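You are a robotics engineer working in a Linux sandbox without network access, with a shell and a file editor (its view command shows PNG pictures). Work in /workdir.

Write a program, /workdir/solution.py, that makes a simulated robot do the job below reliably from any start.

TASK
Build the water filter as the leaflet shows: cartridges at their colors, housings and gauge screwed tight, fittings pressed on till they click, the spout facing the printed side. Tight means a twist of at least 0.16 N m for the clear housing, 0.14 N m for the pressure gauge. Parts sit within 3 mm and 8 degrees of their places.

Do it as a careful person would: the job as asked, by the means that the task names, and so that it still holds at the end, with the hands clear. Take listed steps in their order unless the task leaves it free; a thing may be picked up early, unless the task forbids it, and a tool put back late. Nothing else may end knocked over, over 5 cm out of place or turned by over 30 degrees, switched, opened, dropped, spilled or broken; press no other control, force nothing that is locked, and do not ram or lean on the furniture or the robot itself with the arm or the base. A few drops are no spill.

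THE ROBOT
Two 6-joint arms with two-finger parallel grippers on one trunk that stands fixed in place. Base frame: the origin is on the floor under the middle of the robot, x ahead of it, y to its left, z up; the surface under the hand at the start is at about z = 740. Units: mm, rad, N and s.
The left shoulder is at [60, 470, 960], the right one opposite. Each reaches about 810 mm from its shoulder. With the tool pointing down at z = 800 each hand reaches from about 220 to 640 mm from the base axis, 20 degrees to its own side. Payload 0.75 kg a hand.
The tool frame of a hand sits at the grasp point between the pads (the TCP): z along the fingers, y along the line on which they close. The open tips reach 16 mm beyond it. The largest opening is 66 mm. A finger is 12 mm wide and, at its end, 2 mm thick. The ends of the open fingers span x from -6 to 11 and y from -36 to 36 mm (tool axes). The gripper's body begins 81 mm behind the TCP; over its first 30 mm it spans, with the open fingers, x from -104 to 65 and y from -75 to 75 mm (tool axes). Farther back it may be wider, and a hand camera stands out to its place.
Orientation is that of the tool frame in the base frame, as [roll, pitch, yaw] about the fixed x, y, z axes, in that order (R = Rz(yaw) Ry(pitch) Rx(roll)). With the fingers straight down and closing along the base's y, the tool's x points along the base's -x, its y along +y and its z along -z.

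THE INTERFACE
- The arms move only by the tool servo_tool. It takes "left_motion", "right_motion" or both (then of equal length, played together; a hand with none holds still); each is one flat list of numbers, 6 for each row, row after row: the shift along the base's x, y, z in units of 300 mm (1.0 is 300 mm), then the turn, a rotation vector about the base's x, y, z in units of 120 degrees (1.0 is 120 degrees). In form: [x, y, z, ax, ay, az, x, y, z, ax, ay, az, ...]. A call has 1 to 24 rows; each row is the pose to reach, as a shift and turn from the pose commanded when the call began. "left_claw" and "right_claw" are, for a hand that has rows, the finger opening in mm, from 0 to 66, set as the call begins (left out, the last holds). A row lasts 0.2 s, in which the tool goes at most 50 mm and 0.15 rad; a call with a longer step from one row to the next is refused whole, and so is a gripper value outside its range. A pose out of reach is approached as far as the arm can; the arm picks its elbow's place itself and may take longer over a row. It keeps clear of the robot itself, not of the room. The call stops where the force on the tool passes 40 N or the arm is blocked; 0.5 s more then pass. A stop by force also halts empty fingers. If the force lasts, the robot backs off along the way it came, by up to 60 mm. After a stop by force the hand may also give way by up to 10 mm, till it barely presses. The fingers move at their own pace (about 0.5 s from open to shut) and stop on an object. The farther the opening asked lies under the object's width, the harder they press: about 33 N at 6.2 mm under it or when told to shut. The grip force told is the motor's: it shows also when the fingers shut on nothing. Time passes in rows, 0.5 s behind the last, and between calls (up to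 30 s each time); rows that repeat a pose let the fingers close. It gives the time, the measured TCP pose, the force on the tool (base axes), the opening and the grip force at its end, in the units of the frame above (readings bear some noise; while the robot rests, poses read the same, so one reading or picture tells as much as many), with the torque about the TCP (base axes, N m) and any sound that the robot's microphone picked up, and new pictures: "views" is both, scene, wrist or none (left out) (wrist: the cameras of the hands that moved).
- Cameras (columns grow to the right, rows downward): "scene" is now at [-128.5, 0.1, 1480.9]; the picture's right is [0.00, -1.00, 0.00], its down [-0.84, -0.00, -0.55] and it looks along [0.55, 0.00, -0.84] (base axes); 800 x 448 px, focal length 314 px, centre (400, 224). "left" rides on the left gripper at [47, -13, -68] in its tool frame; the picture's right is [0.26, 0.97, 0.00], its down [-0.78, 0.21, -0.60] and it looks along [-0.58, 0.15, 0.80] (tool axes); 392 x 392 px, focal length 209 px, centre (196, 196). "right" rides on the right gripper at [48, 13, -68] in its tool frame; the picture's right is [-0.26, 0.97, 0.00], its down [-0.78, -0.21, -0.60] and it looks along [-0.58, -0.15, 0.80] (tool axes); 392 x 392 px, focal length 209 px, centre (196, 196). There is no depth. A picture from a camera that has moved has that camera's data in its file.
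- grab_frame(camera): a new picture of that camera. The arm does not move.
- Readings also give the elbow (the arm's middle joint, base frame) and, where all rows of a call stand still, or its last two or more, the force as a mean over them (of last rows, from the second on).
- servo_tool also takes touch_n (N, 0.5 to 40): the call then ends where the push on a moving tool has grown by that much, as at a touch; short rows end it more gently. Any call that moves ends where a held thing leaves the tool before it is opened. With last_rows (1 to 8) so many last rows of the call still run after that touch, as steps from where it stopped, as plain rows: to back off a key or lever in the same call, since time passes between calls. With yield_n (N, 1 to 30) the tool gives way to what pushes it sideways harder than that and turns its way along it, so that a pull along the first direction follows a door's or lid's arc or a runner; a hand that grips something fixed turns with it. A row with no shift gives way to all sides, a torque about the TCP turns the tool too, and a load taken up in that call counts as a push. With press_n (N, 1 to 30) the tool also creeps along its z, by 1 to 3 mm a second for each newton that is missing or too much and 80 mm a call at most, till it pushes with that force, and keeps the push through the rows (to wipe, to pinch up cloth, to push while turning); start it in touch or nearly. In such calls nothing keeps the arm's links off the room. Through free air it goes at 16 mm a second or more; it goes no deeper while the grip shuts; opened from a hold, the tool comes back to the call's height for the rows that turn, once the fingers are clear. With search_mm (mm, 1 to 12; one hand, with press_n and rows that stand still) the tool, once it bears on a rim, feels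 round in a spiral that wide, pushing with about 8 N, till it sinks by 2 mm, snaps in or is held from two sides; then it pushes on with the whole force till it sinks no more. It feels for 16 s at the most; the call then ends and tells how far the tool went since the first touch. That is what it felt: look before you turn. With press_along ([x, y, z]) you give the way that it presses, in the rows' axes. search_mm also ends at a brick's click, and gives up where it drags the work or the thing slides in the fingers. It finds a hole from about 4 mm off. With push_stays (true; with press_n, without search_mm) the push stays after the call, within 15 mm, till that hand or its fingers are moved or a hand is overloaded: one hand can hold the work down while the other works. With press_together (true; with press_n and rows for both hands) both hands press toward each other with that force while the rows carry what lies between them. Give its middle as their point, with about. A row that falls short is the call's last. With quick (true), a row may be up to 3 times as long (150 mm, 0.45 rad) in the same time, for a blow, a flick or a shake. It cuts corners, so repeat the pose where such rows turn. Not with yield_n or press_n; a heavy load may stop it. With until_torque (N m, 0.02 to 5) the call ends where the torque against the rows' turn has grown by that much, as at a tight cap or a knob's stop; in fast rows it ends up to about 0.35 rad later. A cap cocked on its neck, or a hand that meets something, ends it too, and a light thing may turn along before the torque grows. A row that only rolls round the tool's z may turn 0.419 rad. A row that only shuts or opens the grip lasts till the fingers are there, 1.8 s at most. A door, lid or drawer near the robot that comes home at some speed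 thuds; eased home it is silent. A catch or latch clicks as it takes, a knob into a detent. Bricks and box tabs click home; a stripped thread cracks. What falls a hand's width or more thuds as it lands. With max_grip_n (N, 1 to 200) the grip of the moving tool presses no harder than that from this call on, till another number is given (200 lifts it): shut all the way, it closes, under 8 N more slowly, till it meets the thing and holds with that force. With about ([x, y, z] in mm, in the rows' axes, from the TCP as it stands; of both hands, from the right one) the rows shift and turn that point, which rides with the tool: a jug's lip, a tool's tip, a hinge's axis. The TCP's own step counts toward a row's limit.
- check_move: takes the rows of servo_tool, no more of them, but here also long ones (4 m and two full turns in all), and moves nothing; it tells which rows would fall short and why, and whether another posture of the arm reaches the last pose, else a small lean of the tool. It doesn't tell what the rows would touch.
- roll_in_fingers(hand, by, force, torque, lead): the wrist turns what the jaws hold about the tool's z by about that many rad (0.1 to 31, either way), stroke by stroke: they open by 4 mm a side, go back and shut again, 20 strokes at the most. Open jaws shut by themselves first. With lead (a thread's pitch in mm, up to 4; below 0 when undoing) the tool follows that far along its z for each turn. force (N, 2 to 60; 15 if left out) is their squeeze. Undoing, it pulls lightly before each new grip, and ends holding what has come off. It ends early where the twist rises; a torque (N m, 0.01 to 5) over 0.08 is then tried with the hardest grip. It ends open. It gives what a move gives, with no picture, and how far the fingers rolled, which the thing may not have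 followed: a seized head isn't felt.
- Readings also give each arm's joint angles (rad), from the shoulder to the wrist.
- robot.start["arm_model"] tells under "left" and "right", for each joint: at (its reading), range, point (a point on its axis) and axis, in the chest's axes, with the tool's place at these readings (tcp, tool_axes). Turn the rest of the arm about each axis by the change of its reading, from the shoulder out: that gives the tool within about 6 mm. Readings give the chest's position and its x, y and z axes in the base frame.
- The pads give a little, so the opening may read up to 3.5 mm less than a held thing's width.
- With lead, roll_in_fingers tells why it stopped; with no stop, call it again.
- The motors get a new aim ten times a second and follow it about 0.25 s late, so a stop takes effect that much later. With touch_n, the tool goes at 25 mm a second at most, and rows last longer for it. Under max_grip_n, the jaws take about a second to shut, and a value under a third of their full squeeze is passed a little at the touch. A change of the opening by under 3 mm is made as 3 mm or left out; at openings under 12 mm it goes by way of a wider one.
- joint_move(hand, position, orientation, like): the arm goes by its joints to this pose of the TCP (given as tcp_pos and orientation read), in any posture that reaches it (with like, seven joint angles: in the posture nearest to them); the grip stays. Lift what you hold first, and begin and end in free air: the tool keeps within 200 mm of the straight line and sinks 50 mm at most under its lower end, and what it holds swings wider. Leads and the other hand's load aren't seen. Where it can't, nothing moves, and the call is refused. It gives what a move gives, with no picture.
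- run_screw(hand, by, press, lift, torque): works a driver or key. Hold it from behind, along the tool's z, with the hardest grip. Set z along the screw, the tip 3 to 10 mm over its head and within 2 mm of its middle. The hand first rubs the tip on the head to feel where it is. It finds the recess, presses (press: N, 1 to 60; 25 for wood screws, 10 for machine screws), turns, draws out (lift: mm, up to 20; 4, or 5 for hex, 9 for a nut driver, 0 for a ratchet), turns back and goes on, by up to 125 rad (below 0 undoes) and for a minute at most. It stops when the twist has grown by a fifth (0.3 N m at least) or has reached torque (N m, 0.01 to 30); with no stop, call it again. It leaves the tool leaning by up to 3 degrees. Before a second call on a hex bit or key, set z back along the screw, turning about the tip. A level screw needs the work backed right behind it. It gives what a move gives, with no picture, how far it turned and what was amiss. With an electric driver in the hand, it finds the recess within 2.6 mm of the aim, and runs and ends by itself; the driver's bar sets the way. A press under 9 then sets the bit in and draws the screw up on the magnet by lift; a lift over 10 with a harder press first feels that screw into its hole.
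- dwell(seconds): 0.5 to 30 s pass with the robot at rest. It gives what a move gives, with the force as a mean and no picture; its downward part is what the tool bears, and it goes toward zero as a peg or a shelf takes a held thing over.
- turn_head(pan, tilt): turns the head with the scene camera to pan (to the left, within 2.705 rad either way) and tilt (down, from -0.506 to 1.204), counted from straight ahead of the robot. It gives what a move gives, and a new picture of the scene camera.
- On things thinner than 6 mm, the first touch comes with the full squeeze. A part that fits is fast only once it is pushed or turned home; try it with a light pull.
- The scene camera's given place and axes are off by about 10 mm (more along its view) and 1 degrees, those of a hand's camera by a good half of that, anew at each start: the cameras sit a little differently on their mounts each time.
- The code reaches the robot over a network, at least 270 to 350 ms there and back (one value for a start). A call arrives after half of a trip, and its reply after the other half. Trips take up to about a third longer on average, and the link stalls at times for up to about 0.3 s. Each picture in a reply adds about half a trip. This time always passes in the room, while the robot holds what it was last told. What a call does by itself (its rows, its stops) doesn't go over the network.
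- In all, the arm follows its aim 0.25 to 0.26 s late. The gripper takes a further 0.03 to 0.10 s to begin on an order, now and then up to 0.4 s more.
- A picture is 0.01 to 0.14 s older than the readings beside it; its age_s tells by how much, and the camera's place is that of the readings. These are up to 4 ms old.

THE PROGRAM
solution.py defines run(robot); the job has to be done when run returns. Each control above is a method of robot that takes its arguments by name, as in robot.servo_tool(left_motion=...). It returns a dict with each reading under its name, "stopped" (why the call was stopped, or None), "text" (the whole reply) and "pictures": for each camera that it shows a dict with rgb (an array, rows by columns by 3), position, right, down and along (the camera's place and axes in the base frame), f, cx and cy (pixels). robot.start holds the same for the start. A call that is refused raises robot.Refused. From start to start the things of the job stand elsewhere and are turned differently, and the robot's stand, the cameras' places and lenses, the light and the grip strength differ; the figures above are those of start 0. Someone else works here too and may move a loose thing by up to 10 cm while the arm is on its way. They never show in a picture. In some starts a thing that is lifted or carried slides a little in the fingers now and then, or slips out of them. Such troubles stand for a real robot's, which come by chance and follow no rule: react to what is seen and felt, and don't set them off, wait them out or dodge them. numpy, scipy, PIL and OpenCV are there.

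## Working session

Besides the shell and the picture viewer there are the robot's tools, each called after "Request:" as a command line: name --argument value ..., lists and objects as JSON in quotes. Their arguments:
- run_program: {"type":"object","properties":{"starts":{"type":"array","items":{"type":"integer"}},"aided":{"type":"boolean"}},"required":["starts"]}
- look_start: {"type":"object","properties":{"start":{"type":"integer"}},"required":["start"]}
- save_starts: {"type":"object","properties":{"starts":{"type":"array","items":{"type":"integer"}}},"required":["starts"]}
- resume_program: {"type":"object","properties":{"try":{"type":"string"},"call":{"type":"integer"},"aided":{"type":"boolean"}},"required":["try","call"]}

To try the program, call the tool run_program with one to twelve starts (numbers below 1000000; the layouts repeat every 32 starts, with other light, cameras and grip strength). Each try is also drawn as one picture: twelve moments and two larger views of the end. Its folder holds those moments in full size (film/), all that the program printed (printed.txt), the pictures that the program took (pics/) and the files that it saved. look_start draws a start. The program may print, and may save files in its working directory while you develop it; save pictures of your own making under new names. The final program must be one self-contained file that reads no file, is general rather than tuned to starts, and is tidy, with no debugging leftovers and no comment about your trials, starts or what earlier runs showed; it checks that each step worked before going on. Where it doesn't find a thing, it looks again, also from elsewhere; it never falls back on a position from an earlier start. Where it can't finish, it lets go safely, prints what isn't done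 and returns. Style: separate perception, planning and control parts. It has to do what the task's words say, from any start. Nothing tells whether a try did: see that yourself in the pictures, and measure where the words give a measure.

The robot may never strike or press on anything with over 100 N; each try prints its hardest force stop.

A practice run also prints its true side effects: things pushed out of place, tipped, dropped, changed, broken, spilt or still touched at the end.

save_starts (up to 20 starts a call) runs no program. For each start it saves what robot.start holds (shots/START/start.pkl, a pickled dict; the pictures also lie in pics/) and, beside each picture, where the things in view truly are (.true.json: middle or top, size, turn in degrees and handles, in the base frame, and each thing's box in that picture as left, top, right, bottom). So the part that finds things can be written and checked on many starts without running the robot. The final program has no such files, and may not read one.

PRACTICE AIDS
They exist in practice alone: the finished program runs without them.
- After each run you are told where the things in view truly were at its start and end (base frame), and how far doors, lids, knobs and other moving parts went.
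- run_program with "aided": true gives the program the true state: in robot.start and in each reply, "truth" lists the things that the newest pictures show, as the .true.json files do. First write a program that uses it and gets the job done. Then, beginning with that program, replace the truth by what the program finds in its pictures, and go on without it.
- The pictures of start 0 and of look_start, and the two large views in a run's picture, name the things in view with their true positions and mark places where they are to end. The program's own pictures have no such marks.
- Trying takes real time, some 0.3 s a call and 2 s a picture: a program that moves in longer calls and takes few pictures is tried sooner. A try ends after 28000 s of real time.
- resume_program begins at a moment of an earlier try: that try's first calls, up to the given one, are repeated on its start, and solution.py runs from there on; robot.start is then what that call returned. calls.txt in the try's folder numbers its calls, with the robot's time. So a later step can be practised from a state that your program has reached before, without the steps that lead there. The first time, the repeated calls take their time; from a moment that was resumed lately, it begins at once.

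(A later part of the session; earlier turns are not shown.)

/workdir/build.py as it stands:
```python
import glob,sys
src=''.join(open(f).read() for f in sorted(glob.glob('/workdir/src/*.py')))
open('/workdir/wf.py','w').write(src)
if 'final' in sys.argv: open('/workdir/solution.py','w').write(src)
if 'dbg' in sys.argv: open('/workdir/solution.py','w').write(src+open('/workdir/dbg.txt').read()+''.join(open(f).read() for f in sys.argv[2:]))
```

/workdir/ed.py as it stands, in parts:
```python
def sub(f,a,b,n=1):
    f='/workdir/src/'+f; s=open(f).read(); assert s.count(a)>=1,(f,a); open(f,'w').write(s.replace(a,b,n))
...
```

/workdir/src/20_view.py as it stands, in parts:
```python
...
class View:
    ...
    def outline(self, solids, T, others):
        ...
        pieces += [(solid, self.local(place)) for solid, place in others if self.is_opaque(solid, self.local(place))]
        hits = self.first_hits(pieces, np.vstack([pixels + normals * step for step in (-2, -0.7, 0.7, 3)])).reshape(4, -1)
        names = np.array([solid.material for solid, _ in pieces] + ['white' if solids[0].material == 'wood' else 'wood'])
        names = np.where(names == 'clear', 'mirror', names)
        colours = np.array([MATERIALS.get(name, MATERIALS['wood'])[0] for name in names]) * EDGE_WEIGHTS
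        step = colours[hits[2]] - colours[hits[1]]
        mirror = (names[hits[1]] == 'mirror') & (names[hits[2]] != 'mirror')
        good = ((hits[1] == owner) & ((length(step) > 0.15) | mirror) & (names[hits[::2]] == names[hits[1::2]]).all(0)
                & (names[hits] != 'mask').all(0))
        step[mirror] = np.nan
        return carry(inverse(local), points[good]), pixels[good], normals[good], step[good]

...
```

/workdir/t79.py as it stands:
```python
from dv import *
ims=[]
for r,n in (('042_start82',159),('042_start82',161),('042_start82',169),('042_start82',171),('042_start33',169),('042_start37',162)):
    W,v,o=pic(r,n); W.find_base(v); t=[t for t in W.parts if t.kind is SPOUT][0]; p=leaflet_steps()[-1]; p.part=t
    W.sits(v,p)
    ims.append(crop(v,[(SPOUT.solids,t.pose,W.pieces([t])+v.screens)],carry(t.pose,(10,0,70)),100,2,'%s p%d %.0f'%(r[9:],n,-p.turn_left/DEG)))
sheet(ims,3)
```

```bash
cd /workdir && cat src/12_parts.py && grep -n "SPOUT\|def swivelling" -A0 src/*.py && sed -n '/def swivelling/,/def screwing/p' src/32_planner.py && python3 t78.py runs/042 2>&1 | head -120
```

```text
def ring_solids(outer, inner, bottom, top, material, bevel=0.0):
    levels = {(bottom, bevel), (bottom + bevel, 0), (top - bevel, 0), (top, bevel)}
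    return [Solid(np.array([(r * np.cos(a), r * np.sin(a), z) for z, inset in sorted(levels)
                            for r, angles in ((outer - inset, arc), (inner + inset, arc[[0, -1]])) for a in angles]), material)
            for arc in (np.arange(12)[:, None] + np.linspace(0, 1, 4)) * 30 * DEG]


HUB_TOP = 28.0


def spout_solids(hub, hub_ends, tube, material):
    arch = [(24.2 * (1 - np.cos(a)), 104.7 + 24.2 * np.sin(a)) for a in np.linspace(0, np.pi, 9)]
    line = [(0, hub_ends[1])] + arch + [(48.4, 94.5)]
    return [drum(hub, *hub_ends, material, 1)] + [rod(tube, a, b, material) for a, b in zip(line, line[1:])]


def lying(height, middle, pitch=0.0, roll=0.0):
    """A part on its side, its axis along x; the point at `middle` on its axis is `height` over the origin."""
    return pose(z=height) @ rot_y(np.pi / 2 + pitch) @ rot_z(np.pi / 2 + roll) @ pose(z=-middle)


def upturned(height):
    return pose(z=height) @ rot_x(np.pi)


@dataclass(eq=False)
class Kind:
    """A sort of thing. Its frame has z up and its origin under its axis, as it sits in the filter.

    `rests` are its poses on the table, upright first; beyond the `usual` number it is in them only after a tumble.
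    `hollow` tells ends apart that have one outline: two radii, and how much darker the first is at least at the open end.
    """
    name: str
    solids: list
    rests: list = field(default_factory=lambda: [np.eye(4)])
    usual: int = 1
    round: bool = True
    least_share: float = 0.55
    gleam: list = None
    hollow: tuple = None
    reversible: bool = False

    def look(self, rest):
        """The solids that show in a picture: of a mirror lying on the table only what reflects the room."""
        return self.gleam if self.gleam and rest else self.solids

    def least_score(self, rest):
        """How well the colours match at the least where the thing really is; a standing mirror looks like the table."""
        return 0.1 if self.gleam and not rest else 0.27

    @cached_property
    def vertices(self):
        return np.vstack([solid.vertices for solid in self.solids])

    @cached_property
    def skin(self):
        return surface_points(self.solids, 10)

    @cached_property
    def height(self):
        return self.vertices[:, 2].max()

    @cached_property
    def radius(self):
        return length(self.vertices[:, :2]).max()

    @cached_property
    def middle(self):
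        return np.array([0, 0, self.height / 2])

    def flipped(self, T):
        """The pose T turned end over end."""
        return T @ upturned(self.height)

    def alike(self, T, count=24):
        """All poses that put this sort of thing into the same space as T does."""
        return T[..., None, :, :] @ rot_z(np.linspace(0, 2 * np.pi, count if self.round else 1, endpoint=False))

    @cached_property
    def turns(self):
        """All turns that make no difference to it."""
        return np.concatenate([self.alike(T) for T in [np.eye(4)] + [self.flipped(np.eye(4))] * self.reversible])

    def yaws(self, rest):
        """The turns on the table that look different."""
        if self.round and abs(rest[2, 2]) > 0.99:
            return np.zeros(1)
        extent = length(carry(rest, self.vertices)[:, :2]).max()
        return np.linspace(0, 2 * np.pi, 4 * int(2 + extent / 9), endpoint=False)


def cartridge(colour):
    return Kind(colour + ' cartridge', [drum(19.8, 0, 90, colour, 1), drum(7, 90, 90.05, 'mask', sharp=False)],
                [np.eye(4), lying(19.8, 45)], reversible=True)


BASE = Kind('filter base', base_solids(), round=False)
SEAL = Kind('rubber seal', ring_solids(15, 6.5, 0, 9, 'black', 1.2), [np.eye(4), lying(15, 4.5)], reversible=True)
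CAP = Kind('blue cap', [drum(23.5, 0, 9, 'blue', 1), drum(11, 9, 17, 'blue')], [np.eye(4), lying(23.5, 4.5), upturned(17)],
           hollow=(18.5, 12.3, 0.12))
CARTRIDGES = [cartridge(colour) for colour in ('white', 'black', 'orange')]
RED_CAP = Kind('red port cap', [drum(10, 0, 19, 'red', 1.5)], [np.eye(4), lying(10, 9.5), upturned(19)], hollow=(2.5, 7, 0.22))
KNOB = Kind('green flow knob', [drum(15.8, 0, 22, 'green', 1.5)], [np.eye(4), lying(15.8, 11), upturned(22)],
            hollow=(2.5, 8, 0.22))
GAUGE = Kind('pressure gauge', [drum(9.7, 0, 18.5, 'brass'), drum(20, 18.5, 32.4, 'black', 1), drum(18, 32.4, 32.5, 'white'),
                                drum(4.8, -0.05, 0, 'black')],
             [np.eye(4), lying(20, 20), lying(17, 18.5, -32 * DEG), upturned(32.5)])
ELBOW = Kind('inlet elbow', [drum(10.6, 0, 29.7, 'grey', 1), rod(7, (0, 20.7), (23.8, 20.7), 'grey', 1.1),
                             rod(5.5, (23.8, 20.7), (27.7, 20.7), 'blue')],
             [np.eye(4), lying(10.6, 15, roll=-9 * DEG), lying(10.6, 15, roll=189 * DEG), upturned(29.7)], usual=3, round=False)
HOUSING = Kind('clear housing', ring_solids(28.8, 26.4, 0, 17.8, 'white')
               + [drum(28, 17.8, 108, 'clear'), drum(28.8, 108, 130.8, 'white', 1.5)],
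               [np.eye(4), lying(28.8, 65.4), upturned(130.8)], usual=2)
SPOUT = Kind('spout', spout_solids(17, (0, HUB_TOP), 4.15, 'mirror'),
             [np.eye(4), lying(13.1, 62, 6.3 * DEG, -3 * DEG), lying(13.1, 62, 6.3 * DEG, 183 * DEG)],
             usual=3, round=False, least_share=0.4, gleam=spout_solids(16, (2, 25), 3.5, 'gleam'))
LEAFLET = Kind('leaflet', [box((0, 3), (-210, 210), zs, material, material != 'mask').moved(rot_y(28 * DEG))
                           for zs, material in (((0, 110), 'white'), ((110, 302), 'mask'))]
               + [box((8, 195), (-210, 210), (0, 3), 'mask', False)], round=False)
TABLE = Kind('table', [box((-360, 360), (-650, 650), (-1, 0), 'wood')], round=False)
PLATFORM = box((-300, 183), (-700, 700), (765, 833), 'mask', False)
PARTS = [CARTRIDGES[2], CARTRIDGES[0], *[HOUSING] * 3, CARTRIDGES[1], *[CAP] * 3, GAUGE, KNOB, RED_CAP, SPOUT, ELBOW,
         *[SEAL] * 3]


@dataclass(eq=False)
class Thing:
    """One real thing and where it is believed to be.

    `rest` tells how it rests on the table (None if it is caught askew); `mount` is its pose on the base once it sits there.
    """
    kind: Kind
    pose: np.ndarray = None
    rest: int = 0
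    doubt: float = 0.0
    mount: np.ndarray = None

    @property
    def spot(self):
        """Its place on the table: the frame that its rest pose is given in."""
        return on_table(*self.pose[:2, 3]) if self.rest is None else self.pose @ inverse(self.kind.rests[self.rest])

    @property
    def pieces(self):
        return [(solid, self.pose) for solid in self.kind.solids]


@dataclass(eq=False)
class Place:
    """Where a part belongs on the base, and how it is fixed there.

    The heights are those of its lower end: where it meets the base, where it is let go, where it lodges by itself.
    """
    kind: Kind
    xy: tuple
    entry: float
    release: float
    lodge: float
    fixing: str = ''
    yaw: float = 0.0
    part: Thing = None
    fixed: bool = False
    seen: bool = False
    pressed: bool = False

    @property
    def done(self):
        return self.seen and (self.fixed or not self.fixing)

    @property
    def seat(self):
        return self.mount(PLATE_TOP if self.fixed else self.lodge)

    @property
    def turn_left(self):
        """By how much the part still has to be turned to face the right way."""
        return between(self.part.mount, self.seat)[5]

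    def mount(self, z):
        return pose(*self.xy, z) @ rot_z(self.yaw)

    def __str__(self):
        return self.kind.name + (f' of stage {POSTS.index(self.xy) + 1}' if self.xy in POSTS else '')


def leaflet_steps():
    """The places in the order of the leaflet."""
    return ([Place(ELBOW, PORTS[0], PORT_TOP, 27, 27, 'press', np.pi),
             Place(RED_CAP, PORTS[2], PORT_TOP, 27, 27, 'press'),
             Place(KNOB, PORTS[3], PORT_TOP, 27, 27, 'press'),
             Place(GAUGE, PORTS[1], PORT_TOP, 32, 31, 'screw')]
            + [Place(SEAL, post, POST_TOP - 2, 56, BOSS_TOP) for post in POSTS]
            + [Place(kind, post, POST_TOP, 51, 49) for post, kind in zip(POSTS, CARTRIDGES)]
            + [Place(CAP, post, 139, 135, 133.5) for post in POSTS]
            + [Place(HOUSING, post, 143, 37, 35.5, 'screw') for post in POSTS]
            + [Place(SPOUT, PORTS[4], PORT_TOP, 29, 27, 'press', -np.pi / 2)])
src/12_parts.py:116:SPOUT = Kind('spout', spout_solids(17, (0, HUB_TOP), 4.15, 'mirror'),
--
src/12_parts.py:124:PARTS = [CARTRIDGES[2], CARTRIDGES[0], *[HOUSING] * 3, CARTRIDGES[1], *[CAP] * 3, GAUGE, KNOB, RED_CAP, SPOUT, ELBOW,
--
src/12_parts.py:198:            + [Place(SPOUT, PORTS[4], PORT_TOP, 29, 27, 'press', -np.pi / 2)])
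--
src/24_world.py:304:        swivels = play and thing.kind is SPOUT
--
src/30_space.py:136:    if kind is SPOUT:
--
src/30_space.py:151:    top, opening, ahead = (HUB_TOP + 4, 24.0, 4.0) if kind is SPOUT else (kind.height, 0.0, 0.0)
--
src/30_space.py:153:             for turn in (CLEAR_OF_ARCH if kind is SPOUT else range(0, 360, 15)) for tilt in (0, 10, 20, 30, 45, 50, 55)]
--
src/32_planner.py:90:        wobble = 8.0 * (kind is SPOUT and rest == 0)
--
src/32_planner.py:173:    def swivelling(self, place):
--
src/32_planner.py:176:                  for grasp in grasps_of(SPOUT) if grasp.final for offset in (-5, 0, 5)]
--
src/32_planner.py:301:            if place.kind is SPOUT:
src/32_planner.py:302:                tools = [rot_z(turn * DEG) @ grasp.tool for grasp in grasps_of(SPOUT) for turn in (-8, 0, 8)
--
src/50_job.py:374:        elif place.kind is SPOUT and not (place.pressed and abs(place.turn_left) < 3 * DEG):
--
src/50_job.py:412:        if place.fixing == 'press' and place.kind is not SPOUT:
--
src/50_job.py:462:        at_hand = [self.look(arm) for arm in self.arms.values() if not self.is_parked(arm) and place.kind is not SPOUT]
    def swivelling(self, place):
        """The hand and grasp to turn the spout on its port, its pose on the base, and the turn that there is room for."""
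        grasps = [replace(grasp, tool=rot_z(offset * DEG) @ grasp.tool)
                  for grasp in grasps_of(SPOUT) if grasp.final for offset in (-5, 0, 5)]
        mount, tools = place.seat @ rot_z(-place.turn_left), np.array([[grasp.tool] for grasp in grasps])
        for most in np.array([30, 12, 6, 3]) * DEG:
            turn = np.clip(place.turn_left, -most, most)
            found = self.best_way(self.world.base.pose @ mount @ rot_z(np.array([0, turn])) @ tools,
                                  grasps[0].opening, self.relief(place.part))
            if found is not None:
                return found[0], grasps[found[1]], mount, turn
        return None

    def screwing(self, head, opening, relief):
042_start32 before est 1.6 true 2 after true 1 q [  44.   45.   86.   61.   49. -105.]
      1736 [-0.  0. -0.] [ 0.3 -0.3 -0.4] [ 2. -5.  5.]
      1737 [-0.1 -0.  -0. ] [ 0.8 -0.3 -0.9] [-1. -1.  6.]
      1738 [ 0.1  0.  -0.1] [ 0.9 -0.1 -0.9] [  5. -10.  -3.]
      1739 [-0.5  0.6 -0.1] [ 0.2  0.2 -0.9] [  8. -16.  -8.]
      1740 [ 0.1  0.  -0.1] [ 0.1  0.3 -1.1] [-0. -1. -5.]
      1741 [ 0.7  0.4 -0.1] [-0.7  1.2  0. ] [-12.  10.  15.]
      1742 [ 0.3  0.6 -1.4] [-1.   1.5  0.2] [-5. -3. 17.]
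042_start33 before est 4.7 true 5 after true -6 q [-30.  43.  90. -58.  53. 117.]
      1450 [ 0.1 -0.5  0. ] [ 1.1 -0.1 -1.3] [ -2. -11.   4.]
      1451 [ 0.  -0.5 -0. ] [ 1.  -0.2 -2.6] [ -1. -15.   6.]
      1452 [-0.  -0.4  0. ] [ 0.9 -0.3 -3.4] [ -1. -16.   6.]
      1453 [ 0.  -0.  -0.1] [ 0.9 -0.3 -3.7] [ -2. -16.   5.]
      1454 [ 0.1 -0.2 -0.2] [ 0.5  0.2 -3.7] [ -3. -13.   5.]
      1455 [ 0.8 -0.1 -0.3] [ 0.9  0.9 -4.3] [-5.  0. 14.]
      1456 [ 1.  -0.1 -0.5] [ 1.5  1.7 -4.9] [-5. -3. 18.]
      1457 [ 1.  -0.2 -0.8] [ 1.8  2.2 -5.5] [-6.  3. 19.]
      1458 [ 1.3 -0.3 -2.3] [ 2.5  2.9 -6.3] [-5.  5. 20.]
      1459 [ 1.5 -0.5 -4.1] [ 3.   3.9 -6.8] [-6.  9. 21.]
      1460 [ 1.9 -0.3 -5.2] [ 3.5  4.4 -7.4] [-5. 19. 23.]
      1461 [ 2.2 -1.5 -8. ] [ 3.7  5.7 -7.7] [-3. 19. 22.]
042_start35 before est 3.1 true 3 after true -2 q [-32.  30. 118. -75.  42. 134.]
      1552 [ 0.  -0.1 -0. ] [ 0.3  0.1 -0.6] [ -4. -10.   5.]
      1553 [0.1 0.  0.1] [ 0.8  0.3 -1.5] [ -2. -10.   4.]
      1554 [-0.   0.1  0.1] [ 0.6 -0.1 -2.1] [ -2. -10.   4.]
      1555 [-0.1 -0.1  0.1] [ 1.1 -0.4 -2.9] [ -2. -10.   5.]
      1556 [-0.   0.2  0.1] [ 0.6 -0.5 -3. ] [-2. -9.  6.]
      1557 [ 0.8 -0.4 -0.4] [ 0.7 -0.3 -3.6] [-4.  2. 14.]
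      1558 [ 0.7 -0.4 -0.6] [ 1.4  0.1 -4.2] [-5. -1. 18.]
      1559 [ 0.7 -0.2 -1.6] [ 1.9  0.6 -4.7] [-4.  5. 21.]
042_start37 before est 4.8 true 3 after true -4 q [  2.  60.  54. -45.  83. 120.]
      1399 [ 0.  -0.2  0.2] [-0.1  0.6 -1.3] [  6. -24.   4.]
      1400 [ 0.7 -0.5  0.1] [ 0.3  0.3 -3.1] [  8. -24.   4.]
      1401 [ 0.7 -0.3  0.1] [ 0.8  0.3 -3.4] [-0.  3.  4.]
      1402 [ 0.6 -0.9  0.2] [ 0.7  0.4 -3.6] [  8. -21.   4.]
      1403 [ 0.  -0.2  0.3] [ 0.3  0.2 -4.1] [  8. -25.   5.]
      1404 [ 0.3 -0.7 -0.4] [ 0.5  1.7 -5.2] [-2. -6. 16.]
      1405 [ 0.5 -0.7 -0.8] [ 0.6  3.  -6. ] [-5.  5. 17.]
      1406 [ 0.8 -0.4 -2.9] [ 0.7  4.5 -6.6] [-6. 10. 20.]
042_start38 before est 0.4 true 2 after true 0 q [-27.  44.  89. -52.  64. 126.]
      1474 [ 0.6 -0.3 -0.3] [ 0.3  0.8 -0.9] [-5. -2. 14.]
      1475 [ 0.6 -0.5 -0.4] [ 0.9  1.7 -1.6] [-4. -1. 18.]
      1476 [ 0.6  0.1 -1.5] [ 1.2  2.7 -1.9] [-6. 13. 18.]
042_start40 before est 0.1 true 0 after true 0 q [-26.  58.  59. -42.  80. 123.]
      1532 [-0.1  0.3 -1.2] [ 0.1  1.2 -0.4] [-3. -5. 14.]
042_start44 before est 3.3 true 3 after true 1 q [ 43.  61.  53.  50.  61. -95.]
      1625 [-0.1 -0.1 -0. ] [ 0.9 -0.  -0.9] [-1.  4.  6.]
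      1626 [-0.  -0.2 -0.1] [ 1.  -0.1 -1.1] [-1. -8.  8.]
      1627 [-0.  -0.2 -0.1] [ 1.4 -0.  -1.5] [-8. 15.  9.]
      1628 [-0.  -0.2 -0.1] [ 1.3  0.1 -1.4] [-7. 14.  8.]
      1629 [-0.  -0.2 -0.1] [ 1.3  0.1 -1.4] [-5.  2.  9.]
      1630 [ 0.3  0.4 -0.4] [ 0.2  1.3 -0.5] [-7.  8. 14.]
      1631 [-0.2  0.7 -1.1] [-0.4  2.4 -0.1] [-9.  9. 16.]
042_start45 before est 1.4 true 2 after true 0 q [  53.   38.  100.   79.   30. -112.]
      1487 [-0.1  0.1 -0. ] [ 0.5  0.1 -0.5] [ 6. -6. -3.]
      1488 [ 0.  -0.2 -0.4] [ 0.4  0.3 -0.7] [ 7. -8. -1.]
      1489 [ 0.  -0.3 -0.5] [ 0.2  0.5 -1.3] [ 6. -9. -2.]
      1490 [ 0.  -0.2 -0.5] [ 0.1  0.6 -1.4] [ 7. -7. -1.]
      1491 [-0.2 -0.  -0.3] [ 0.5  0.6 -1.7] [ 3. -2. -1.]
      1492 [-0.6  0.3 -0.7] [-0.2  1.2 -0.8] [-6.  4.  9.]
      1493 [-0.4  0.3 -1. ] [-0.5  1.3 -0.5] [-3. -3. 11.]
      1494 [-0.3  0.3 -1.9] [-0.8  1.5 -0.3] [-2. -4. 12.]
042_start47 before est -5.4 true -6 after true 0 q [  41.   31.  116.   94.   35. -129.]
      1363 [0.1 0.3 0.3] [-0.7  0.3  1.6] [-6.  7.  6.]
      1364 [-0.7  0.3  0.2] [-0.6  0.1  3. ] [-6.  9.  4.]
      1365 [-0.3  0.1  0.3] [-1.   0.3  4.3] [-8. 11.  6.]
      1366 [-0.3 -0.1  0.1] [-0.5 -0.1  4.5] [-9. 10.  7.]
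      1367 [-0.1 -0.2 -0.2] [ 0.  -0.3  5.1] [-7. 10.  7.]
      1368 [-0.2  0.3 -0.3] [-0.5  0.3  5.6] [-3. -2. 10.]
      1369 [-0.3  0.4 -0.3] [-1.1  0.4  6.1] [-3. -5. 15.]
      1370 [-0.5  0.5 -0.5] [-1.6  0.7  6.6] [-5. -1. 19.]
      1371 [-0.6  0.6 -0.9] [-2.3  1.1  7.1] [-1. -5. 19.]
      1372 [-0.9  0.7 -1.2] [-3.   1.4  7.6] [-0. -6. 20.]
      1373 [-0.9  0.5 -2.6] [-3.5  2.   7.9] [-0. -9. 22.]
042_start48 before est 3. true 3 after true 4 q [  44.   62.   51.   47.   67. -100.]
      1504 [-0.  -0.1 -0.1] [ 0.2 -0.2 -0.1] [ 1. -6.  3.]
      1505 [-0.1 -0.3 -0.2] [ 0.8 -0.8 -1.2] [  2. -19.   5.]
      1506 [ 0.2 -0.4  0.2] [ 1.4 -0.2 -1.6] [-2.  9. -1.]
      1507 [ 0.1 -0.4  0.3] [ 1.  -0.  -1.5] [  3. -22.  -6.]
      1508 [ 0.2 -0.3  0.2] [ 0.9  0.2 -1.3] [  4. -26.  -7.]
      1509 [ 0.6 -0.  -0. ] [-0.1  1.3 -0.5] [-4. -3. 12.]
      1510 [ 0.8  0.  -0.2] [-0.5  2.4 -0. ] [-8.  3. 16.]
      1511 [ 0.8  0.1 -0.4] [-1.3  3.5  0.7] [-7. -3. 19.]
      1512 [ 1.1  0.5 -1.7] [-1.9  4.5  1.2] [ -4. -20.  20.]
      1513 [ 1.2  0.8 -4. ] [-2.8  5.8  2. ] [ -0. -31.  21.]
042_start48 before est 4. true 4 after true 2 q [  44.   63.   49.   46.   68. -100.]
      1535 [ 0.  -0.1  0.2] [ 1.  -0.  -1.1] [-0.  3.  4.]
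      1536 [ 0.1 -0.3  0.2] [ 1.5 -0.3 -1.8] [-2. 11.  6.]
      1537 [ 0.2 -0.3  0.2] [ 1.6 -0.4 -1.9] [-1. -0.  8.]
      1538 [ 0.2 -0.3  0.2] [ 1.6 -0.4 -2. ] [-3.  7.  9.]
      1539 [ 0.2 -0.3  0.1] [ 1.6 -0.4 -1.9] [-3.  7.  9.]
      1540 [ 0.7  0.1 -0.3] [ 0.6  0.9 -0.9] [-4. -7. 14.]
      1541 [ 0.8  0.2 -0.4] [ 0.   1.8 -0.3] [-9.  9. 17.]
      1542 [ 0.9  0.5 -0.6] [-0.4  2.9  0.3] [-8.  4. 21.]
      1543 [ 1.   0.3 -3.4] [-1.1  4.3  0.8] [ -5. -16.  20.]
042_start82 before est -2.8 true -9 after true -7 q [  43.   30.  118.   86.   35. -134.]
      1505 [-0.   0.1 -0. ] [-0.3  0.2  0.6] [-7.  9.  7.]
      1506 [-0.   0.3  0.2] [-0.5  0.4  1.8] [-6.  9.  5.]
      1507 [-0.1  0.3  0.1] [-0.8  0.   2.2] [-5.  9.  8.]
      1508 [-0.2  0.1  0. ] [-0.3 -0.2  2.4] [-6. 11.  8.]
      1509 [ 0.1  0.2 -0.3] [-0.9  0.   2.9] [-6. -4. 14.]
      1510 [ 0.1  0.6 -0.5] [-1.   0.6  3.3] [-6. -4. 16.]
      1511 [-0.3  0.4 -1.3] [-1.3  0.9  3.3] [-3. -7. 17.]
```

```bash
cd /workdir && cat src/10_models.py && cat dv.py && cat dbg.txt
```

```text
# ========================================================================================== models

SHOULDER = {'left': pose(60, 470, 960), 'right': pose(60, -470, 960)}
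JOINT_SIGN = {'left': np.array([-1, 1, 1, -1, 1, -1]), 'right': np.ones(6)}
JOINT_LOW = np.array([-3.054, -1.815, 0.035, -3.054, -1.832, -3.054])
JOINT_HIGH = np.array([3.054, 1.2217, 3.106, 3.054, 2.199, 3.054])
ELBOW_OFFSET, LINK, HAND_LENGTH = 60.0, 300.0, 200.0
MAX_OPENING = 66.0


def links(q):
    """Frames of the six links and of the tool, seen from the shoulder."""
    q = np.moveaxis(np.asarray(q), -1, 0)
    waist = rot_z(q[0])
    upper = waist @ rot_y(q[1])
    fore = upper @ pose(ELBOW_OFFSET, 0, LINK) @ rot_y(q[2])
    roll = fore @ pose(z=LINK) @ rot_z(q[3])
    pitch = roll @ rot_y(q[4])
    hand = pitch @ rot_z(q[5])
    return waist, upper, fore, roll, pitch, hand, hand @ pose(z=HAND_LENGTH)


def forward(q):
    return links(q)[-1]


def solve_arm(T):
    """Joint angles (elbow up, wrist bent down) for tool poses seen from the shoulder; NaN out of reach."""
    wrist = T[..., :3, 3] - HAND_LENGTH * T[..., :3, 2]
    upper, offset = np.hypot(ELBOW_OFFSET, LINK), np.arctan2(ELBOW_OFFSET, LINK)
    cosine = (length(wrist) ** 2 - upper ** 2 - LINK ** 2) / (2 * upper * LINK)
    bend = np.arccos(np.where(np.abs(cosine) <= 1, cosine, np.nan))
    q1 = np.arctan2(wrist[..., 1], wrist[..., 0])
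    q2 = (np.arctan2(length(wrist[..., :2]), wrist[..., 2]) - offset
          - np.arctan2(LINK * np.sin(bend), upper + LINK * np.cos(bend)))
    q3 = bend + offset
    M = rot_y(-q2 - q3) @ rot_z(-q1) @ T
    return np.stack([q1, q2, q3, np.arctan2(M[..., 1, 2], M[..., 0, 2]), np.arccos(np.clip(M[..., 2, 2], -1, 1)),
                     np.arctan2(M[..., 2, 1], -M[..., 2, 0])], -1)


def joint_axes(q):
    frames = links(q)
    axes = np.array([F[:3, k] for F, k in zip(frames, (2, 1, 1, 2, 1, 2))])
    return axes, np.array([F[:3, 3] for F in frames[:6]]), frames


def jacobian(q, point=(0, 0, 0)):
    """Shift of a point of the tool, and turn of the tool, for each joint's motion."""
    axes, origins, frames = joint_axes(q)
    return np.vstack([np.cross(axes, carry(frames[-1], point) - origins).T, axes.T])


def gravity_torques(q):
    axes, origins, frames = joint_axes(q)
    torques = np.zeros(6)
    for kg, link, centre in ((0.79, 1, (20, 0, 227)), (0.74, 2, (0, 0, 186)), (0.115, 4, (0, 0, 45)),
                             (0.75, 5, (-10, 0, 100))):
        moments = np.cross(carry(frames[link], centre) - origins, (0, 0, -9.81e-3 * kg))
        torques[:link + 1] += (axes * moments).sum(1)[:link + 1]
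    return torques


@dataclass(eq=False)
class Solid:
    """A convex piece of a thing. Only sharp ones have an outline that can be measured."""
    vertices: np.ndarray
    material: str
    sharp: bool = True

    @cached_property
    def planes(self):
        return np.unique(ConvexHull(self.vertices).equations.round(5), axis=0)

    @cached_property
    def axis(self):
        """The direction in which it is longest."""
        return np.linalg.svd(self.vertices - self.vertices.mean(0), full_matrices=False)[2][0]

    def moved(self, T):
        return Solid(carry(T, self.vertices), self.material, self.sharp)


def box(xs, ys, zs, material, sharp=True):
    return Solid(np.array(list(product(xs, ys, zs)), float), material, sharp)


def drum(radius, bottom, top, material, chamfer=0.0, x=0.0, y=0.0, sharp=True, sides=32):
    """An upright cylinder whose upper edge may be chamfered."""
    rings = [(bottom, radius), (top - chamfer, radius)] + [(top, radius - chamfer)] * (chamfer > 0)
    angles = np.arange(sides) * 2 * np.pi / sides
    scale = 2 / (1 + np.cos(np.pi / sides))
    return Solid(np.array([(x + scale * r * np.cos(a), y + scale * r * np.sin(a), z) for z, r in rings for a in angles]),
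                 material, sharp)


def rod(radius, start, end, material, chamfer=0.0):
    """A cylinder between two points (x, z) of the xz plane."""
    step = np.subtract(end, start)
    upright = drum(radius, 0, length(step), material, chamfer, sides=16)
    return upright.moved(pose(start[0], 0, start[1]) @ rot_y(np.arctan2(*step)))


def surface_points(solids, gap):
    """Points all over the solids, about `gap` apart; corners come first."""
    points = [solid.vertices for solid in solids]
    for solid in solids:
        for corners in solid.vertices[ConvexHull(solid.vertices).simplices]:
            n = int(np.ptp(corners, axis=0).max() / gap * 1.5) + 1
            points.append(np.array([(i, j, n - i - j) for i in range(n + 1) for j in range(n + 1 - i)]) @ corners / n)
    points = np.vstack(points)
    return points[np.unique(np.round(points / gap), axis=0, return_index=True)[1]]


def finger_solids(opening):
    """The ends of both fingers in the tool frame, and masks for their upper parts."""
    tip = [(8.5, 0, 16.4), (-1.3, 0, 16.4), (8.5, 1.8, 16.4), (-1.3, 2, 16.4), (13, 2, -8), (-9.3, 2.2, -8),
           (13, 11, -8), (-9.3, 11, -8), (18.7, 4, -32), (-18.3, 4.6, -32), (18.7, 22, -32), (-18.3, 19, -32)]
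    root = [(x, y, z) for xs, ys, z in (((-20, 22), (1, 22), -24), ((-32, 34), (1, 32), -44), ((-30, 32), (1, 34), -62))
            for x in xs for y in ys]
    return [Solid((np.array(corners) + (0, opening / 2, 0)) * (1, side, 1), material, material != 'mask')
            for corners, material in ((tip, 'black'), (root, 'mask')) for side in (-1, 1)]


HAND_BODY = [box((-36, 30), (-78, 78), (-110, -70), 'mask'), box((-114, -36), (-24, 24), (-150, -92), 'mask'),
             drum(15, -27, 27, 'mask', sides=12).moved(pose(50, 0, -82) @ rot_x(np.pi / 2)),
             drum(38, -245, -110, 'mask', sides=8)]
TCP = np.zeros(3)
PAD = np.array([3.6, 0, 11.0])
FINGERTIP = np.array([3.6, 0, 16.4])

PLATE_TOP, BOSS_TOP, POST_TOP, PORT_TOP = 26.0, 40.0, 70.0, 39.0
POSTS = [(x, 28.0) for x in (-88.0, 0.0, 88.0)]
PORTS = [(x, -44.0) for x in (-124.0, -62.0, 0.0, 62.0, 124.0)]


def base_solids():
    plate = [(sx * (150 - inset), sy * (68 - inset), z) for sx in (-1, 1) for sy in (-1, 1)
             for z, inset in ((3, 1.5), (4.5, 0), (PLATE_TOP - 1.5, 0), (PLATE_TOP, 1.5))]
    return ([Solid(np.array(plate), 'white')]
            + [box((x - 34, x + 34), (-22, -6), (PLATE_TOP, PLATE_TOP + 0.1), colour)
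               for x, colour in ((0, 'black'), (88, 'orange'))]
            + [drum(23, PLATE_TOP, BOSS_TOP, 'white', 0, *post) for post in POSTS]
            + [drum(5.9, BOSS_TOP, POST_TOP, 'grey', 2, *post) for post in POSTS]
            + [drum(4.9, PLATE_TOP, PORT_TOP, 'brass' if k == 1 else 'grey', 1.5, *port) for k, port in enumerate(PORTS)])
import os,pickle,glob,time,sys
os.system('python3 /workdir/build.py')
from wf import *
np.set_printoptions(precision=2,suppress=True,linewidth=170)
def data(s): return pickle.load(open(glob.glob(f'/workdir/runs/02[34]_start{s}/log.pkl')[0],'rb'))
def campose(p): return frame(np.array([p['right'],p['down'],p['along']]).T,p['position'])
def tr(L,name): return [t for t in L[2]['o']['truth'] if t['name']==name]
def draw(view,items,z=2,rot=False,txt=''):
    "items: (solids,T,others)"
    im=cv2.resize(view.image[:,:,::-1].clip(0,255).astype(np.uint8),None,fx=z,fy=z,interpolation=cv2.INTER_CUBIC)
    for solids,T,oth in items:
        P,px,n,st=view.outline(solids,T,oth)
        if not len(P): continue
        d,c=view.edge_offsets(px,n,st,2.5)
        for p,g in zip(px,(abs(d)<1)&(c>.2)): cv2.circle(im,tuple(int(round(v)) for v in (p+.5)*z-.5),1 if z>1.4 else 0,(0,255,0) if g else (0,0,255),-1)
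    if rot: im=im[::-1,::-1].copy()
    cv2.putText(im,txt,(4,14),0,.45,(0,255,255)); return im
def sheet(ims,cols,out='/workdir/v/a.png'):
    ims=list(ims)
    while len(ims)%cols: ims.append(np.zeros_like(ims[0]))
    cv2.imwrite(out,np.vstack([np.hstack(ims[i:i+cols]) for i in range(0,len(ims),cols)]))
def getcal(s):
    cal=Calibration.__new__(Calibration); cal.state,cal.covariance,cal.mounts=pickle.load(open('/workdir/cals.pkl','rb'))[s]; return cal
def sview(cal,L):
    p=L[2]['o']['pictures']['scene']; v=View(p,cal.scene_camera(p))
    v.wood=np.median(v.colours[v.mask([(box((350,700),(-450,450),(739,740),'wood'),np.eye(4))])],0); return v
def restore(st):
    W=World.__new__(World); c=W.calibration=Calibration.__new__(Calibration); c.state,c.covariance,c.mounts=st['cal']
    W.table=Thing(TABLE,st['table']); W.leaflet=Thing(LEAFLET,st['leaflet']); W.base=Thing(BASE,st['base']); W.refuted=[]; W.wood=st['wood']; W.tumbled=st.get('tumbled',False)
    W.parts=[Thing(k,*p) for k,p in zip(PARTS,st['parts'])]; return W
def rundir(r): return glob.glob('/workdir/runs/%s'%(r if '_' in str(r) else '%03d_*'%int(r)))[0]
def pic(r,n):
    o,st=pickle.load(open(rundir(r)+'/p%03d.pkl'%n,'rb')); W=restore(st); return W,W.view(o,list(o['pictures'])[0]),o
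def snap(r,n):
    st,pl,a=pickle.load(open(rundir(r)+'/s%d.pkl'%n,'rb')); W=restore(st); P=leaflet_steps()
    for p,(i,*f) in zip(P,pl): p.part,p.fixed,p.seen=None if i is None else W.parts[i],bool(f[0] and p.fixing),f[-1]
    return W,P
def park(h): return PARKED[h]

def wrapped(angle): return (angle + np.pi) % (2 * np.pi) - np.pi
def crop(v,items,centre,half=40,z=5,txt=''):
    im=draw(v,items,z); p=((v.pixel(np.asarray(centre,float))+.5)*z).astype(int); h=half*z
    im=cv2.copyMakeBorder(im,h,h,h,h,0); p=p.clip(0,np.array(im.shape[1::-1])-2*h)
    c=im[p[1]:p[1]+2*h,p[0]:p[0]+2*h].copy()
    if v.size[0]<500: c=c[::-1,::-1].copy()
    cv2.putText(c,txt,(2,12),0,.42,(0,255,255)); return c
def truths(o,kind): return [t for t in o['truth'] if t['name']=={'blue cap':'blue centering cap','spout':'chrome spout'}.get(kind.name,kind.name)]


# ---------------- DEBUG TAIL
import pickle as _pk, time as _tm, traceback as _tb, os as _os, builtins as _bi
np.set_printoptions(precision=1, suppress=True, linewidth=200)
_OUT = None
def wrapped(angle): return (angle + np.pi) % (2 * np.pi) - np.pi
def say(*a): _bi.print(*a, file=_OUT, flush=True)
_NAMES = {'blue cap': 'blue centering cap', 'spout': 'chrome spout'}
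_S = dict(job=None, n=0, truth=[], pic=0, t0=0)
def _truth(kind, p):
    T = [t for t in _S['truth'] if t['name'] == _NAMES.get(kind.name, kind.name)]
    return min(T, key=lambda t: length(np.array(t['centre']) - p)) if T else None
def _terr(kind, T):
    c = carry(T, (0, 0, kind.height / 2)); t = _truth(kind, c)
    if t is None or length(np.array(t['centre']) - c) > 60: return 'notruth'
    b = _truth(BASE, c)
    yaw = ' Tyaw %.0f' % ((t['yaw'] - b['yaw'] + 180) % 360 - 180) if b and not kind.round else ''
    return 'est-true %s tilt %s/%.0f' % (c - t['centre'] - _S.get('off', 0), t.get('tilt'), np.arccos(np.clip(T[2, 2], -1, 1)) / DEG) + yaw
def _wrap(cls, name, after=None, before=None):
    f = getattr(cls, name)
    def g(*a, **k):
        if before: before(*a, **k)
        r = f(*a, **k)
        if after: after(r, *a, **k)
        return r
    setattr(cls, name, staticmethod(g) if isinstance(cls.__dict__[name], staticmethod) else g)
def _state():
    w = _S['job'].world; c = w.calibration
    return dict(cal=(c.state.copy(), c.covariance.copy(), c.mounts), table=w.table.pose, leaflet=w.leaflet.pose, base=w.base.pose,
                parts=[(t.pose, t.rest, t.doubt, None if t.mount is None else t.mount.copy()) for t in w.parts], wood=dict(w.wood), tumbled=w.tumbled)
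def _call(r, link, control, **k):
    _S['n'] += 1
    if r.get('truth'): _S['truth'] = r['truth']
    if r.get('heard'): say('      heard', r['heard'])
    if r.get('stopped'): say('      STOP', r['stopped'][:90])
    if 'out of reach' in r['text']: say('      REACH', [l for l in r['text'].split('\n') if 'out of reach' in l])
    if r.get('pictures') and _S['job']:
        _S['pic'] += 1; _pk.dump((r, _state()), open('p%03d.pkl' % _S['pic'], 'wb'))
_wrap(Link, 'call', _call)
def _sent(r, a, *x, **k):
    with open('c.txt', 'a') as f: _bi.print(_S['n'], a.hand[0], *(a.command / DEG).round(3), *(a.q / DEG).round(3), *a.read('ft_force'), *a.read('wrist_torque'), a.width, file=f)
_wrap(Arm, 'send', _sent)
def _at(): return '[%d p%d %.0fs]' % (_S['n'], _S['pic'], _tm.time() - _S['t0'])
def _fs(f): return 'FAIL' if f is None else 'share %.2f n%d' % (f.share, f.points)
_wrap(World, 'refine', lambda r, w, v, t, rad: say('    refine p%d' % _S['pic'], t.kind.name, 'r%.0f' % rad, 'ok' if r else 'FAIL', _fs(max(_S['fits'], key=lambda f: f.share)), t.spot[:2, 3], 'rest', t.rest, _terr(t.kind, t.pose)), lambda *a: _S.update(fits=[]))
_wrap(World, 'measure', lambda r, w, v, t, *c: say('    measure p%d' % _S['pic'], t.kind.name, 'ok' if r else 'FAIL', _fs(max(_S['fits'], key=lambda f: f.points * (1 - .45 / max(f.share, .01)))), '%s %s' % (between(_S['mp'], t.pose) / np.repeat((1, DEG), 3), _terr(t.kind, t.pose))), lambda w, v, t, *c: _S.update(mp=t.pose, fits=[]))
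_wrap(World, 'sits', lambda r, w, v, p: say('    sits', r, _at()))
_wrap(World, 'askew', lambda r, w, v, t, *a: say('    askew p%d' % _S['pic'], t.kind.name, _fs(r), '' if r.pose is None else '%s %s' % (carry(r.pose, t.kind.middle), _terr(t.kind, r.pose))))
_wrap(World, 'identify', lambda r, w, v, t, *a: say('    identify', t.kind.name, r, t.rest, _at()))
_wrap(Job, 'take_stock', lambda r, j: j.world.missing() and say('  STOCK missing', [t.kind.name for t in j.world.missing()], _at()))
_wrap(World, 'measure_held', lambda r, w, v, t, c: say('    held p%d' % _S['pic'], t.kind.name, _fs(r), '' if r is None else '%s %s' % (between(t.pose, r.pose) / np.repeat((1, DEG), 3), _terr(t.kind, r.pose))))
def _ob(w, *a, **k): _S['b'] = w.calibration.base
def _oa(r, w, v, *a, **k):
    t = _truth(BASE, w.base.pose[:3, 3]); b = w.base.pose
    if r and t and length(v.camera[:3, 3] - b[:3, 3]) < 500: _S['off'] = np.r_[b[:2, 3] - t['centre'][:2], 0]
    if not _S.get('quiet'): say('    base p%d' % _S['pic'], _fs(_S.get('fit')) if r else 'FAIL ' + _fs(_S.get('fit')), 'moved', between(_S['b'], b)[[0, 1, 5]] / (1, 1, DEG), '' if t is None else 'est-true %s %.1f' % (b[:2, 3] - t['centre'][:2], wrapped(heading(b) - t['yaw'] * DEG) / DEG))
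_wrap(World, 'observe_base', _oa, _ob)
_fo = fit_outline
def fit_outline(*a, **k): _S['fit'] = _fo(*a, **k); _S['fits'] = _S.get('fits', [])[-40:] + [_S['fit']]; return _S['fit']
_wrap(World, 'calibrate', lambda r, *a: (_S.update(quiet=0), say('  calibrated', r, _at())), lambda *a: _S.update(quiet=1))
def _db(w, *a): _S['miss'] = w.missing()
_wrap(World, 'discover', lambda r, w, *a: _S['miss'] and say('    discover p%d' % _S['pic'], [(t.kind.name, None if t.pose is None else t.spot[:2, 3].round().tolist()) for t in _S['miss']] if len(_S['miss']) < 9 else [t.kind.name for t in w.missing()]), _db)
def _mv(j, t, m):
    T = t.pose @ m.turn @ m.grasp.tool
    say('  pick', t.kind.name, m.hand, 'cost %.1f' % m.cost, 'grasp', grasps_of(t.kind).index(m.grasp), 'w', m.grasp.width, 'lean %.0f>%.0f' % (lean(T) / DEG, lean(m.target @ m.grasp.tool) / DEG), 'to', m.target[:2, 3], 'rest', m.rest, _at())
_wrap(Job, 'pick', None, _mv)
_wrap(Job, 'close_on', lambda r, j, a, T, g: say('    gripped w %.1f err' % a.width, a.error(T, PAD) / np.repeat((1, DEG), 3), 'q', (a.q / DEG).round(), _at()))
def _snap(j, p):
    say('STEP', p, 'part' if p.part else '', 'seen' * int(p.seen), 'fixed' * int(p.fixed), _at())
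    _pk.dump((_state(), [(None if q.part is None else j.world.parts.index(q.part), q.fixed, q.seen) for q in j.places], {h: (a.command, a.bias, a.drag) for h, a in j.arms.items()}), open('s%d.pkl' % _S['n'], 'wb'))
_wrap(Job, 'advance', None, _snap)
_wrap(Job, 'drag', lambda r, j, way, h, g: say('    dragged', between(way[-1], j.world.base.pose) / np.repeat((1, DEG), 3), _at()), lambda j, way, h, g: say('  drag', h, way[0][:2, 3], way[-1][:2, 3], 'turn %.0f' % (wrapped(heading(way[-1]) - heading(way[0])) / DEG), 'lean %.0f' % (lean(g.tool) / DEG), _at()))
_wrap(Arm, 'enter', lambda r, a, T, p, *d: say('    enter left %.1f' % r, a.error(T, p) / np.repeat((1, DEG), 3), 'F %.1f' % a.bearing(), 'q', (a.q / DEG).round(), _at()))
_wrap(Arm, 'glide', lambda r, a, T, p, *x: say('    glide left %.1f' % r, a.error(T, p) / np.repeat((1, DEG), 3), 'F %.1f' % a.bearing(), _at()))
_wrap(Job, 'press', lambda r, j, a, *x: say('    press', j.link.clicked, 'dz %.1f F %.1f' % (a.tool[2, 3] - _S['z'], a.bearing()), 'ft', a.read('ft_force'), _at()), lambda j, a, *x: _S.update(z=a.tool[2, 3]))
_wrap(Job, 'tighten', lambda r, a: say('    tighten', r, 'tw %.2f' % a.twisting(), 'M', a.read('wrist_torque')[2], 'turn %.1f' % ((a.q[5] - _S['z']) / DEG), 'total %.2f' % (_S.pop('roll', 0) / 2 / np.pi), _at()), lambda a: _S.update(z=a.q[5]))
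_wrap(Arm, 'roll', lambda r, a, ang, *x, **k: k and _S.update(roll=_S.get('roll', 0) + a.q[5] - _S['q6']), lambda a, *x, **k: _S.update(q6=a.q[5]))
def print(*a):
    say('!!', *a, _at()); _bi.print(*a)
    if isinstance(a[-1], Exception) and not isinstance(a[-1], Mishap): say(_tb.format_exc()); _bi.print('EXCEPTION')
def run(robot):
    global _OUT
    _OUT = open('t.txt', 'w'); _S['t0'] = _tm.time()
    try:
        job = _S['job'] = MAKE(robot)
        SETUP(job)
        job.run()
    except Exception:
        say(_tb.format_exc()); _bi.print('CRASH')
def SETUP(job): pass

def MAKE(robot): return Job(robot)
def _resumed(robot, file):
    d = _pk.load(open('/workdir/runs/' + file, 'rb'))
    st = d[1] if '/p' in file else d[0]
    W = World.__new__(World); c = W.calibration = Calibration.__new__(Calibration); c.state, c.covariance, c.mounts = st['cal']
    W.table = Thing(TABLE, st['table']); W.leaflet = Thing(LEAFLET, st['leaflet']); W.base = Thing(BASE, st['base']); W.refuted = []; W.wood = st['wood']; W.tumbled = st.get('tumbled', False)
    W.parts = [Thing(k, *p) for k, p in zip(PARTS, st['parts'])]
    init = World.__init__; World.__init__ = lambda self, start: self.__dict__.update(W.__dict__)
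    job = Job(robot); World.__init__ = init
    if '/s' in file:
        for p, (i, *f) in zip(job.places, d[1]): p.part, p.fixed, p.seen = None if i is None else job.world.parts[i], bool(f[0] and p.fixing), f[-1]
        for h, a in job.arms.items(): a.bias, a.drag = d[2][h][1:]
        job.survey = lambda: True
    return job
```

```bash
cd /workdir && cat ed.py && python3 - <<'E'
from ed import *
sub('20_view.py',"""                & (names[hits] != 'mask').all(0))""","""                & ((names[hits] != 'mask').all(0) | mirror))""")
E
python3 t79.py; grep -n "spout" runs/042_start82/t.txt | tail -30
```

```text
def sub(f,a,b,n=1):
    f='/workdir/src/'+f; s=open(f).read(); assert s.count(a)>=1,(f,a); open(f,'w').write(s.replace(a,b,n))
def span(f,a,b,new):
    f='/workdir/src/'+f; s=open(f).read(); i=s.index(a); j=s.index(b,i) if b else len(s); open(f,'w').write(s[:i]+new+s[j:])
21:    refine p19 spout r25 ok share 0.76 n66 [ 392.2 -462.2] rest 1 notruth
402:STEP spout    [1371 p153 3994s]
404:    refine p155 spout r3 ok share 0.60 n168 [ 390.8 -461.3] rest 1 est-true [ -6.7 -17.1   0.6] tilt 96/96 Tyaw 81
405:  pick spout right cost 7.4 grasp 23 w 34 lean 41>55 to [309.9 -83.8] rest None [1377 p155 4006s]
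406:    refine p156 spout r5 ok share 0.64 n170 [ 391.4 -461.5] rest 1 est-true [ -6.2 -17.3   0.6] tilt 96/96 Tyaw 81
410:    held p157 spout share 0.82 n199 [-0.1 -0.8  0.5  0.2 -0.1 -0. ] est-true [17.4  1.9 -1. ] tilt 0/1 Tyaw 1
414:    held p158 spout share 0.84 n205 [-0.1 -0.4  0.1 -0.1  0.   0. ] est-true [17.5  2.5 -1.1] tilt 0/0 Tyaw 1
415:STEP spout part   [1407 p158 4089s]
417:    measure p159 spout ok share 0.73 n46 [  0.1  -0.    0.7  -0.5   0.7 -14. ] est-true [17.1  1.8  0.2] tilt 0/1 Tyaw 1
419:STEP spout part seen  [1410 p159 4102s]
423:STEP spout part   [1427 p160 4171s]
425:    measure p161 spout ok share 0.71 n39 [ -0.    0.1   0.1  -1.9   0.8 -61.4] est-true [14.2  4.7 -0.4] tilt 0/2 Tyaw 16
427:STEP spout part seen  [1430 p161 4185s]
431:STEP spout part   [1444 p162 4240s]
433:    measure p163 spout ok share 0.68 n43 [ 0.1 -0.1  0.3 -0.3  0.7 28.1] est-true [13.1  9.8 -0.2] tilt 0/1 Tyaw 33
435:STEP spout part seen  [1447 p163 4255s]
439:STEP spout part   [1460 p164 4304s]
441:    measure p165 spout ok share 0.76 n35 [  0.1   0.2   0.9  -0.9   1.4 -15.7] est-true [16.2  1.3  0.4] tilt 0/2 Tyaw 4
443:STEP spout part seen  [1463 p165 4318s]
447:STEP spout part   [1473 p166 4362s]
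449:    measure p167 spout ok share 0.71 n45 [ 0.1 -0.2 -0.  -0.   1.3 26.8] est-true [15.2  6.1 -0.5] tilt 0/1 Tyaw 20
451:STEP spout part seen  [1476 p167 4374s]
455:STEP spout part   [1491 p168 4420s]
457:    measure p169 spout ok share 0.74 n46 [ 0.1 -0.1  0.1  0.1  0.4 -2.8] est-true [16.7 -0.5 -0.4] tilt 0/0 Tyaw -9
459:STEP spout part seen  [1494 p169 4432s]
465:STEP spout part   [1514 p170 4514s]
467:    measure p171 spout ok share 0.70 n60 [ 0.1  0.   0.4  0.3  0.5 -0.7] est-true [16.4  0.7 -0.1] tilt 0/1 Tyaw -7
```

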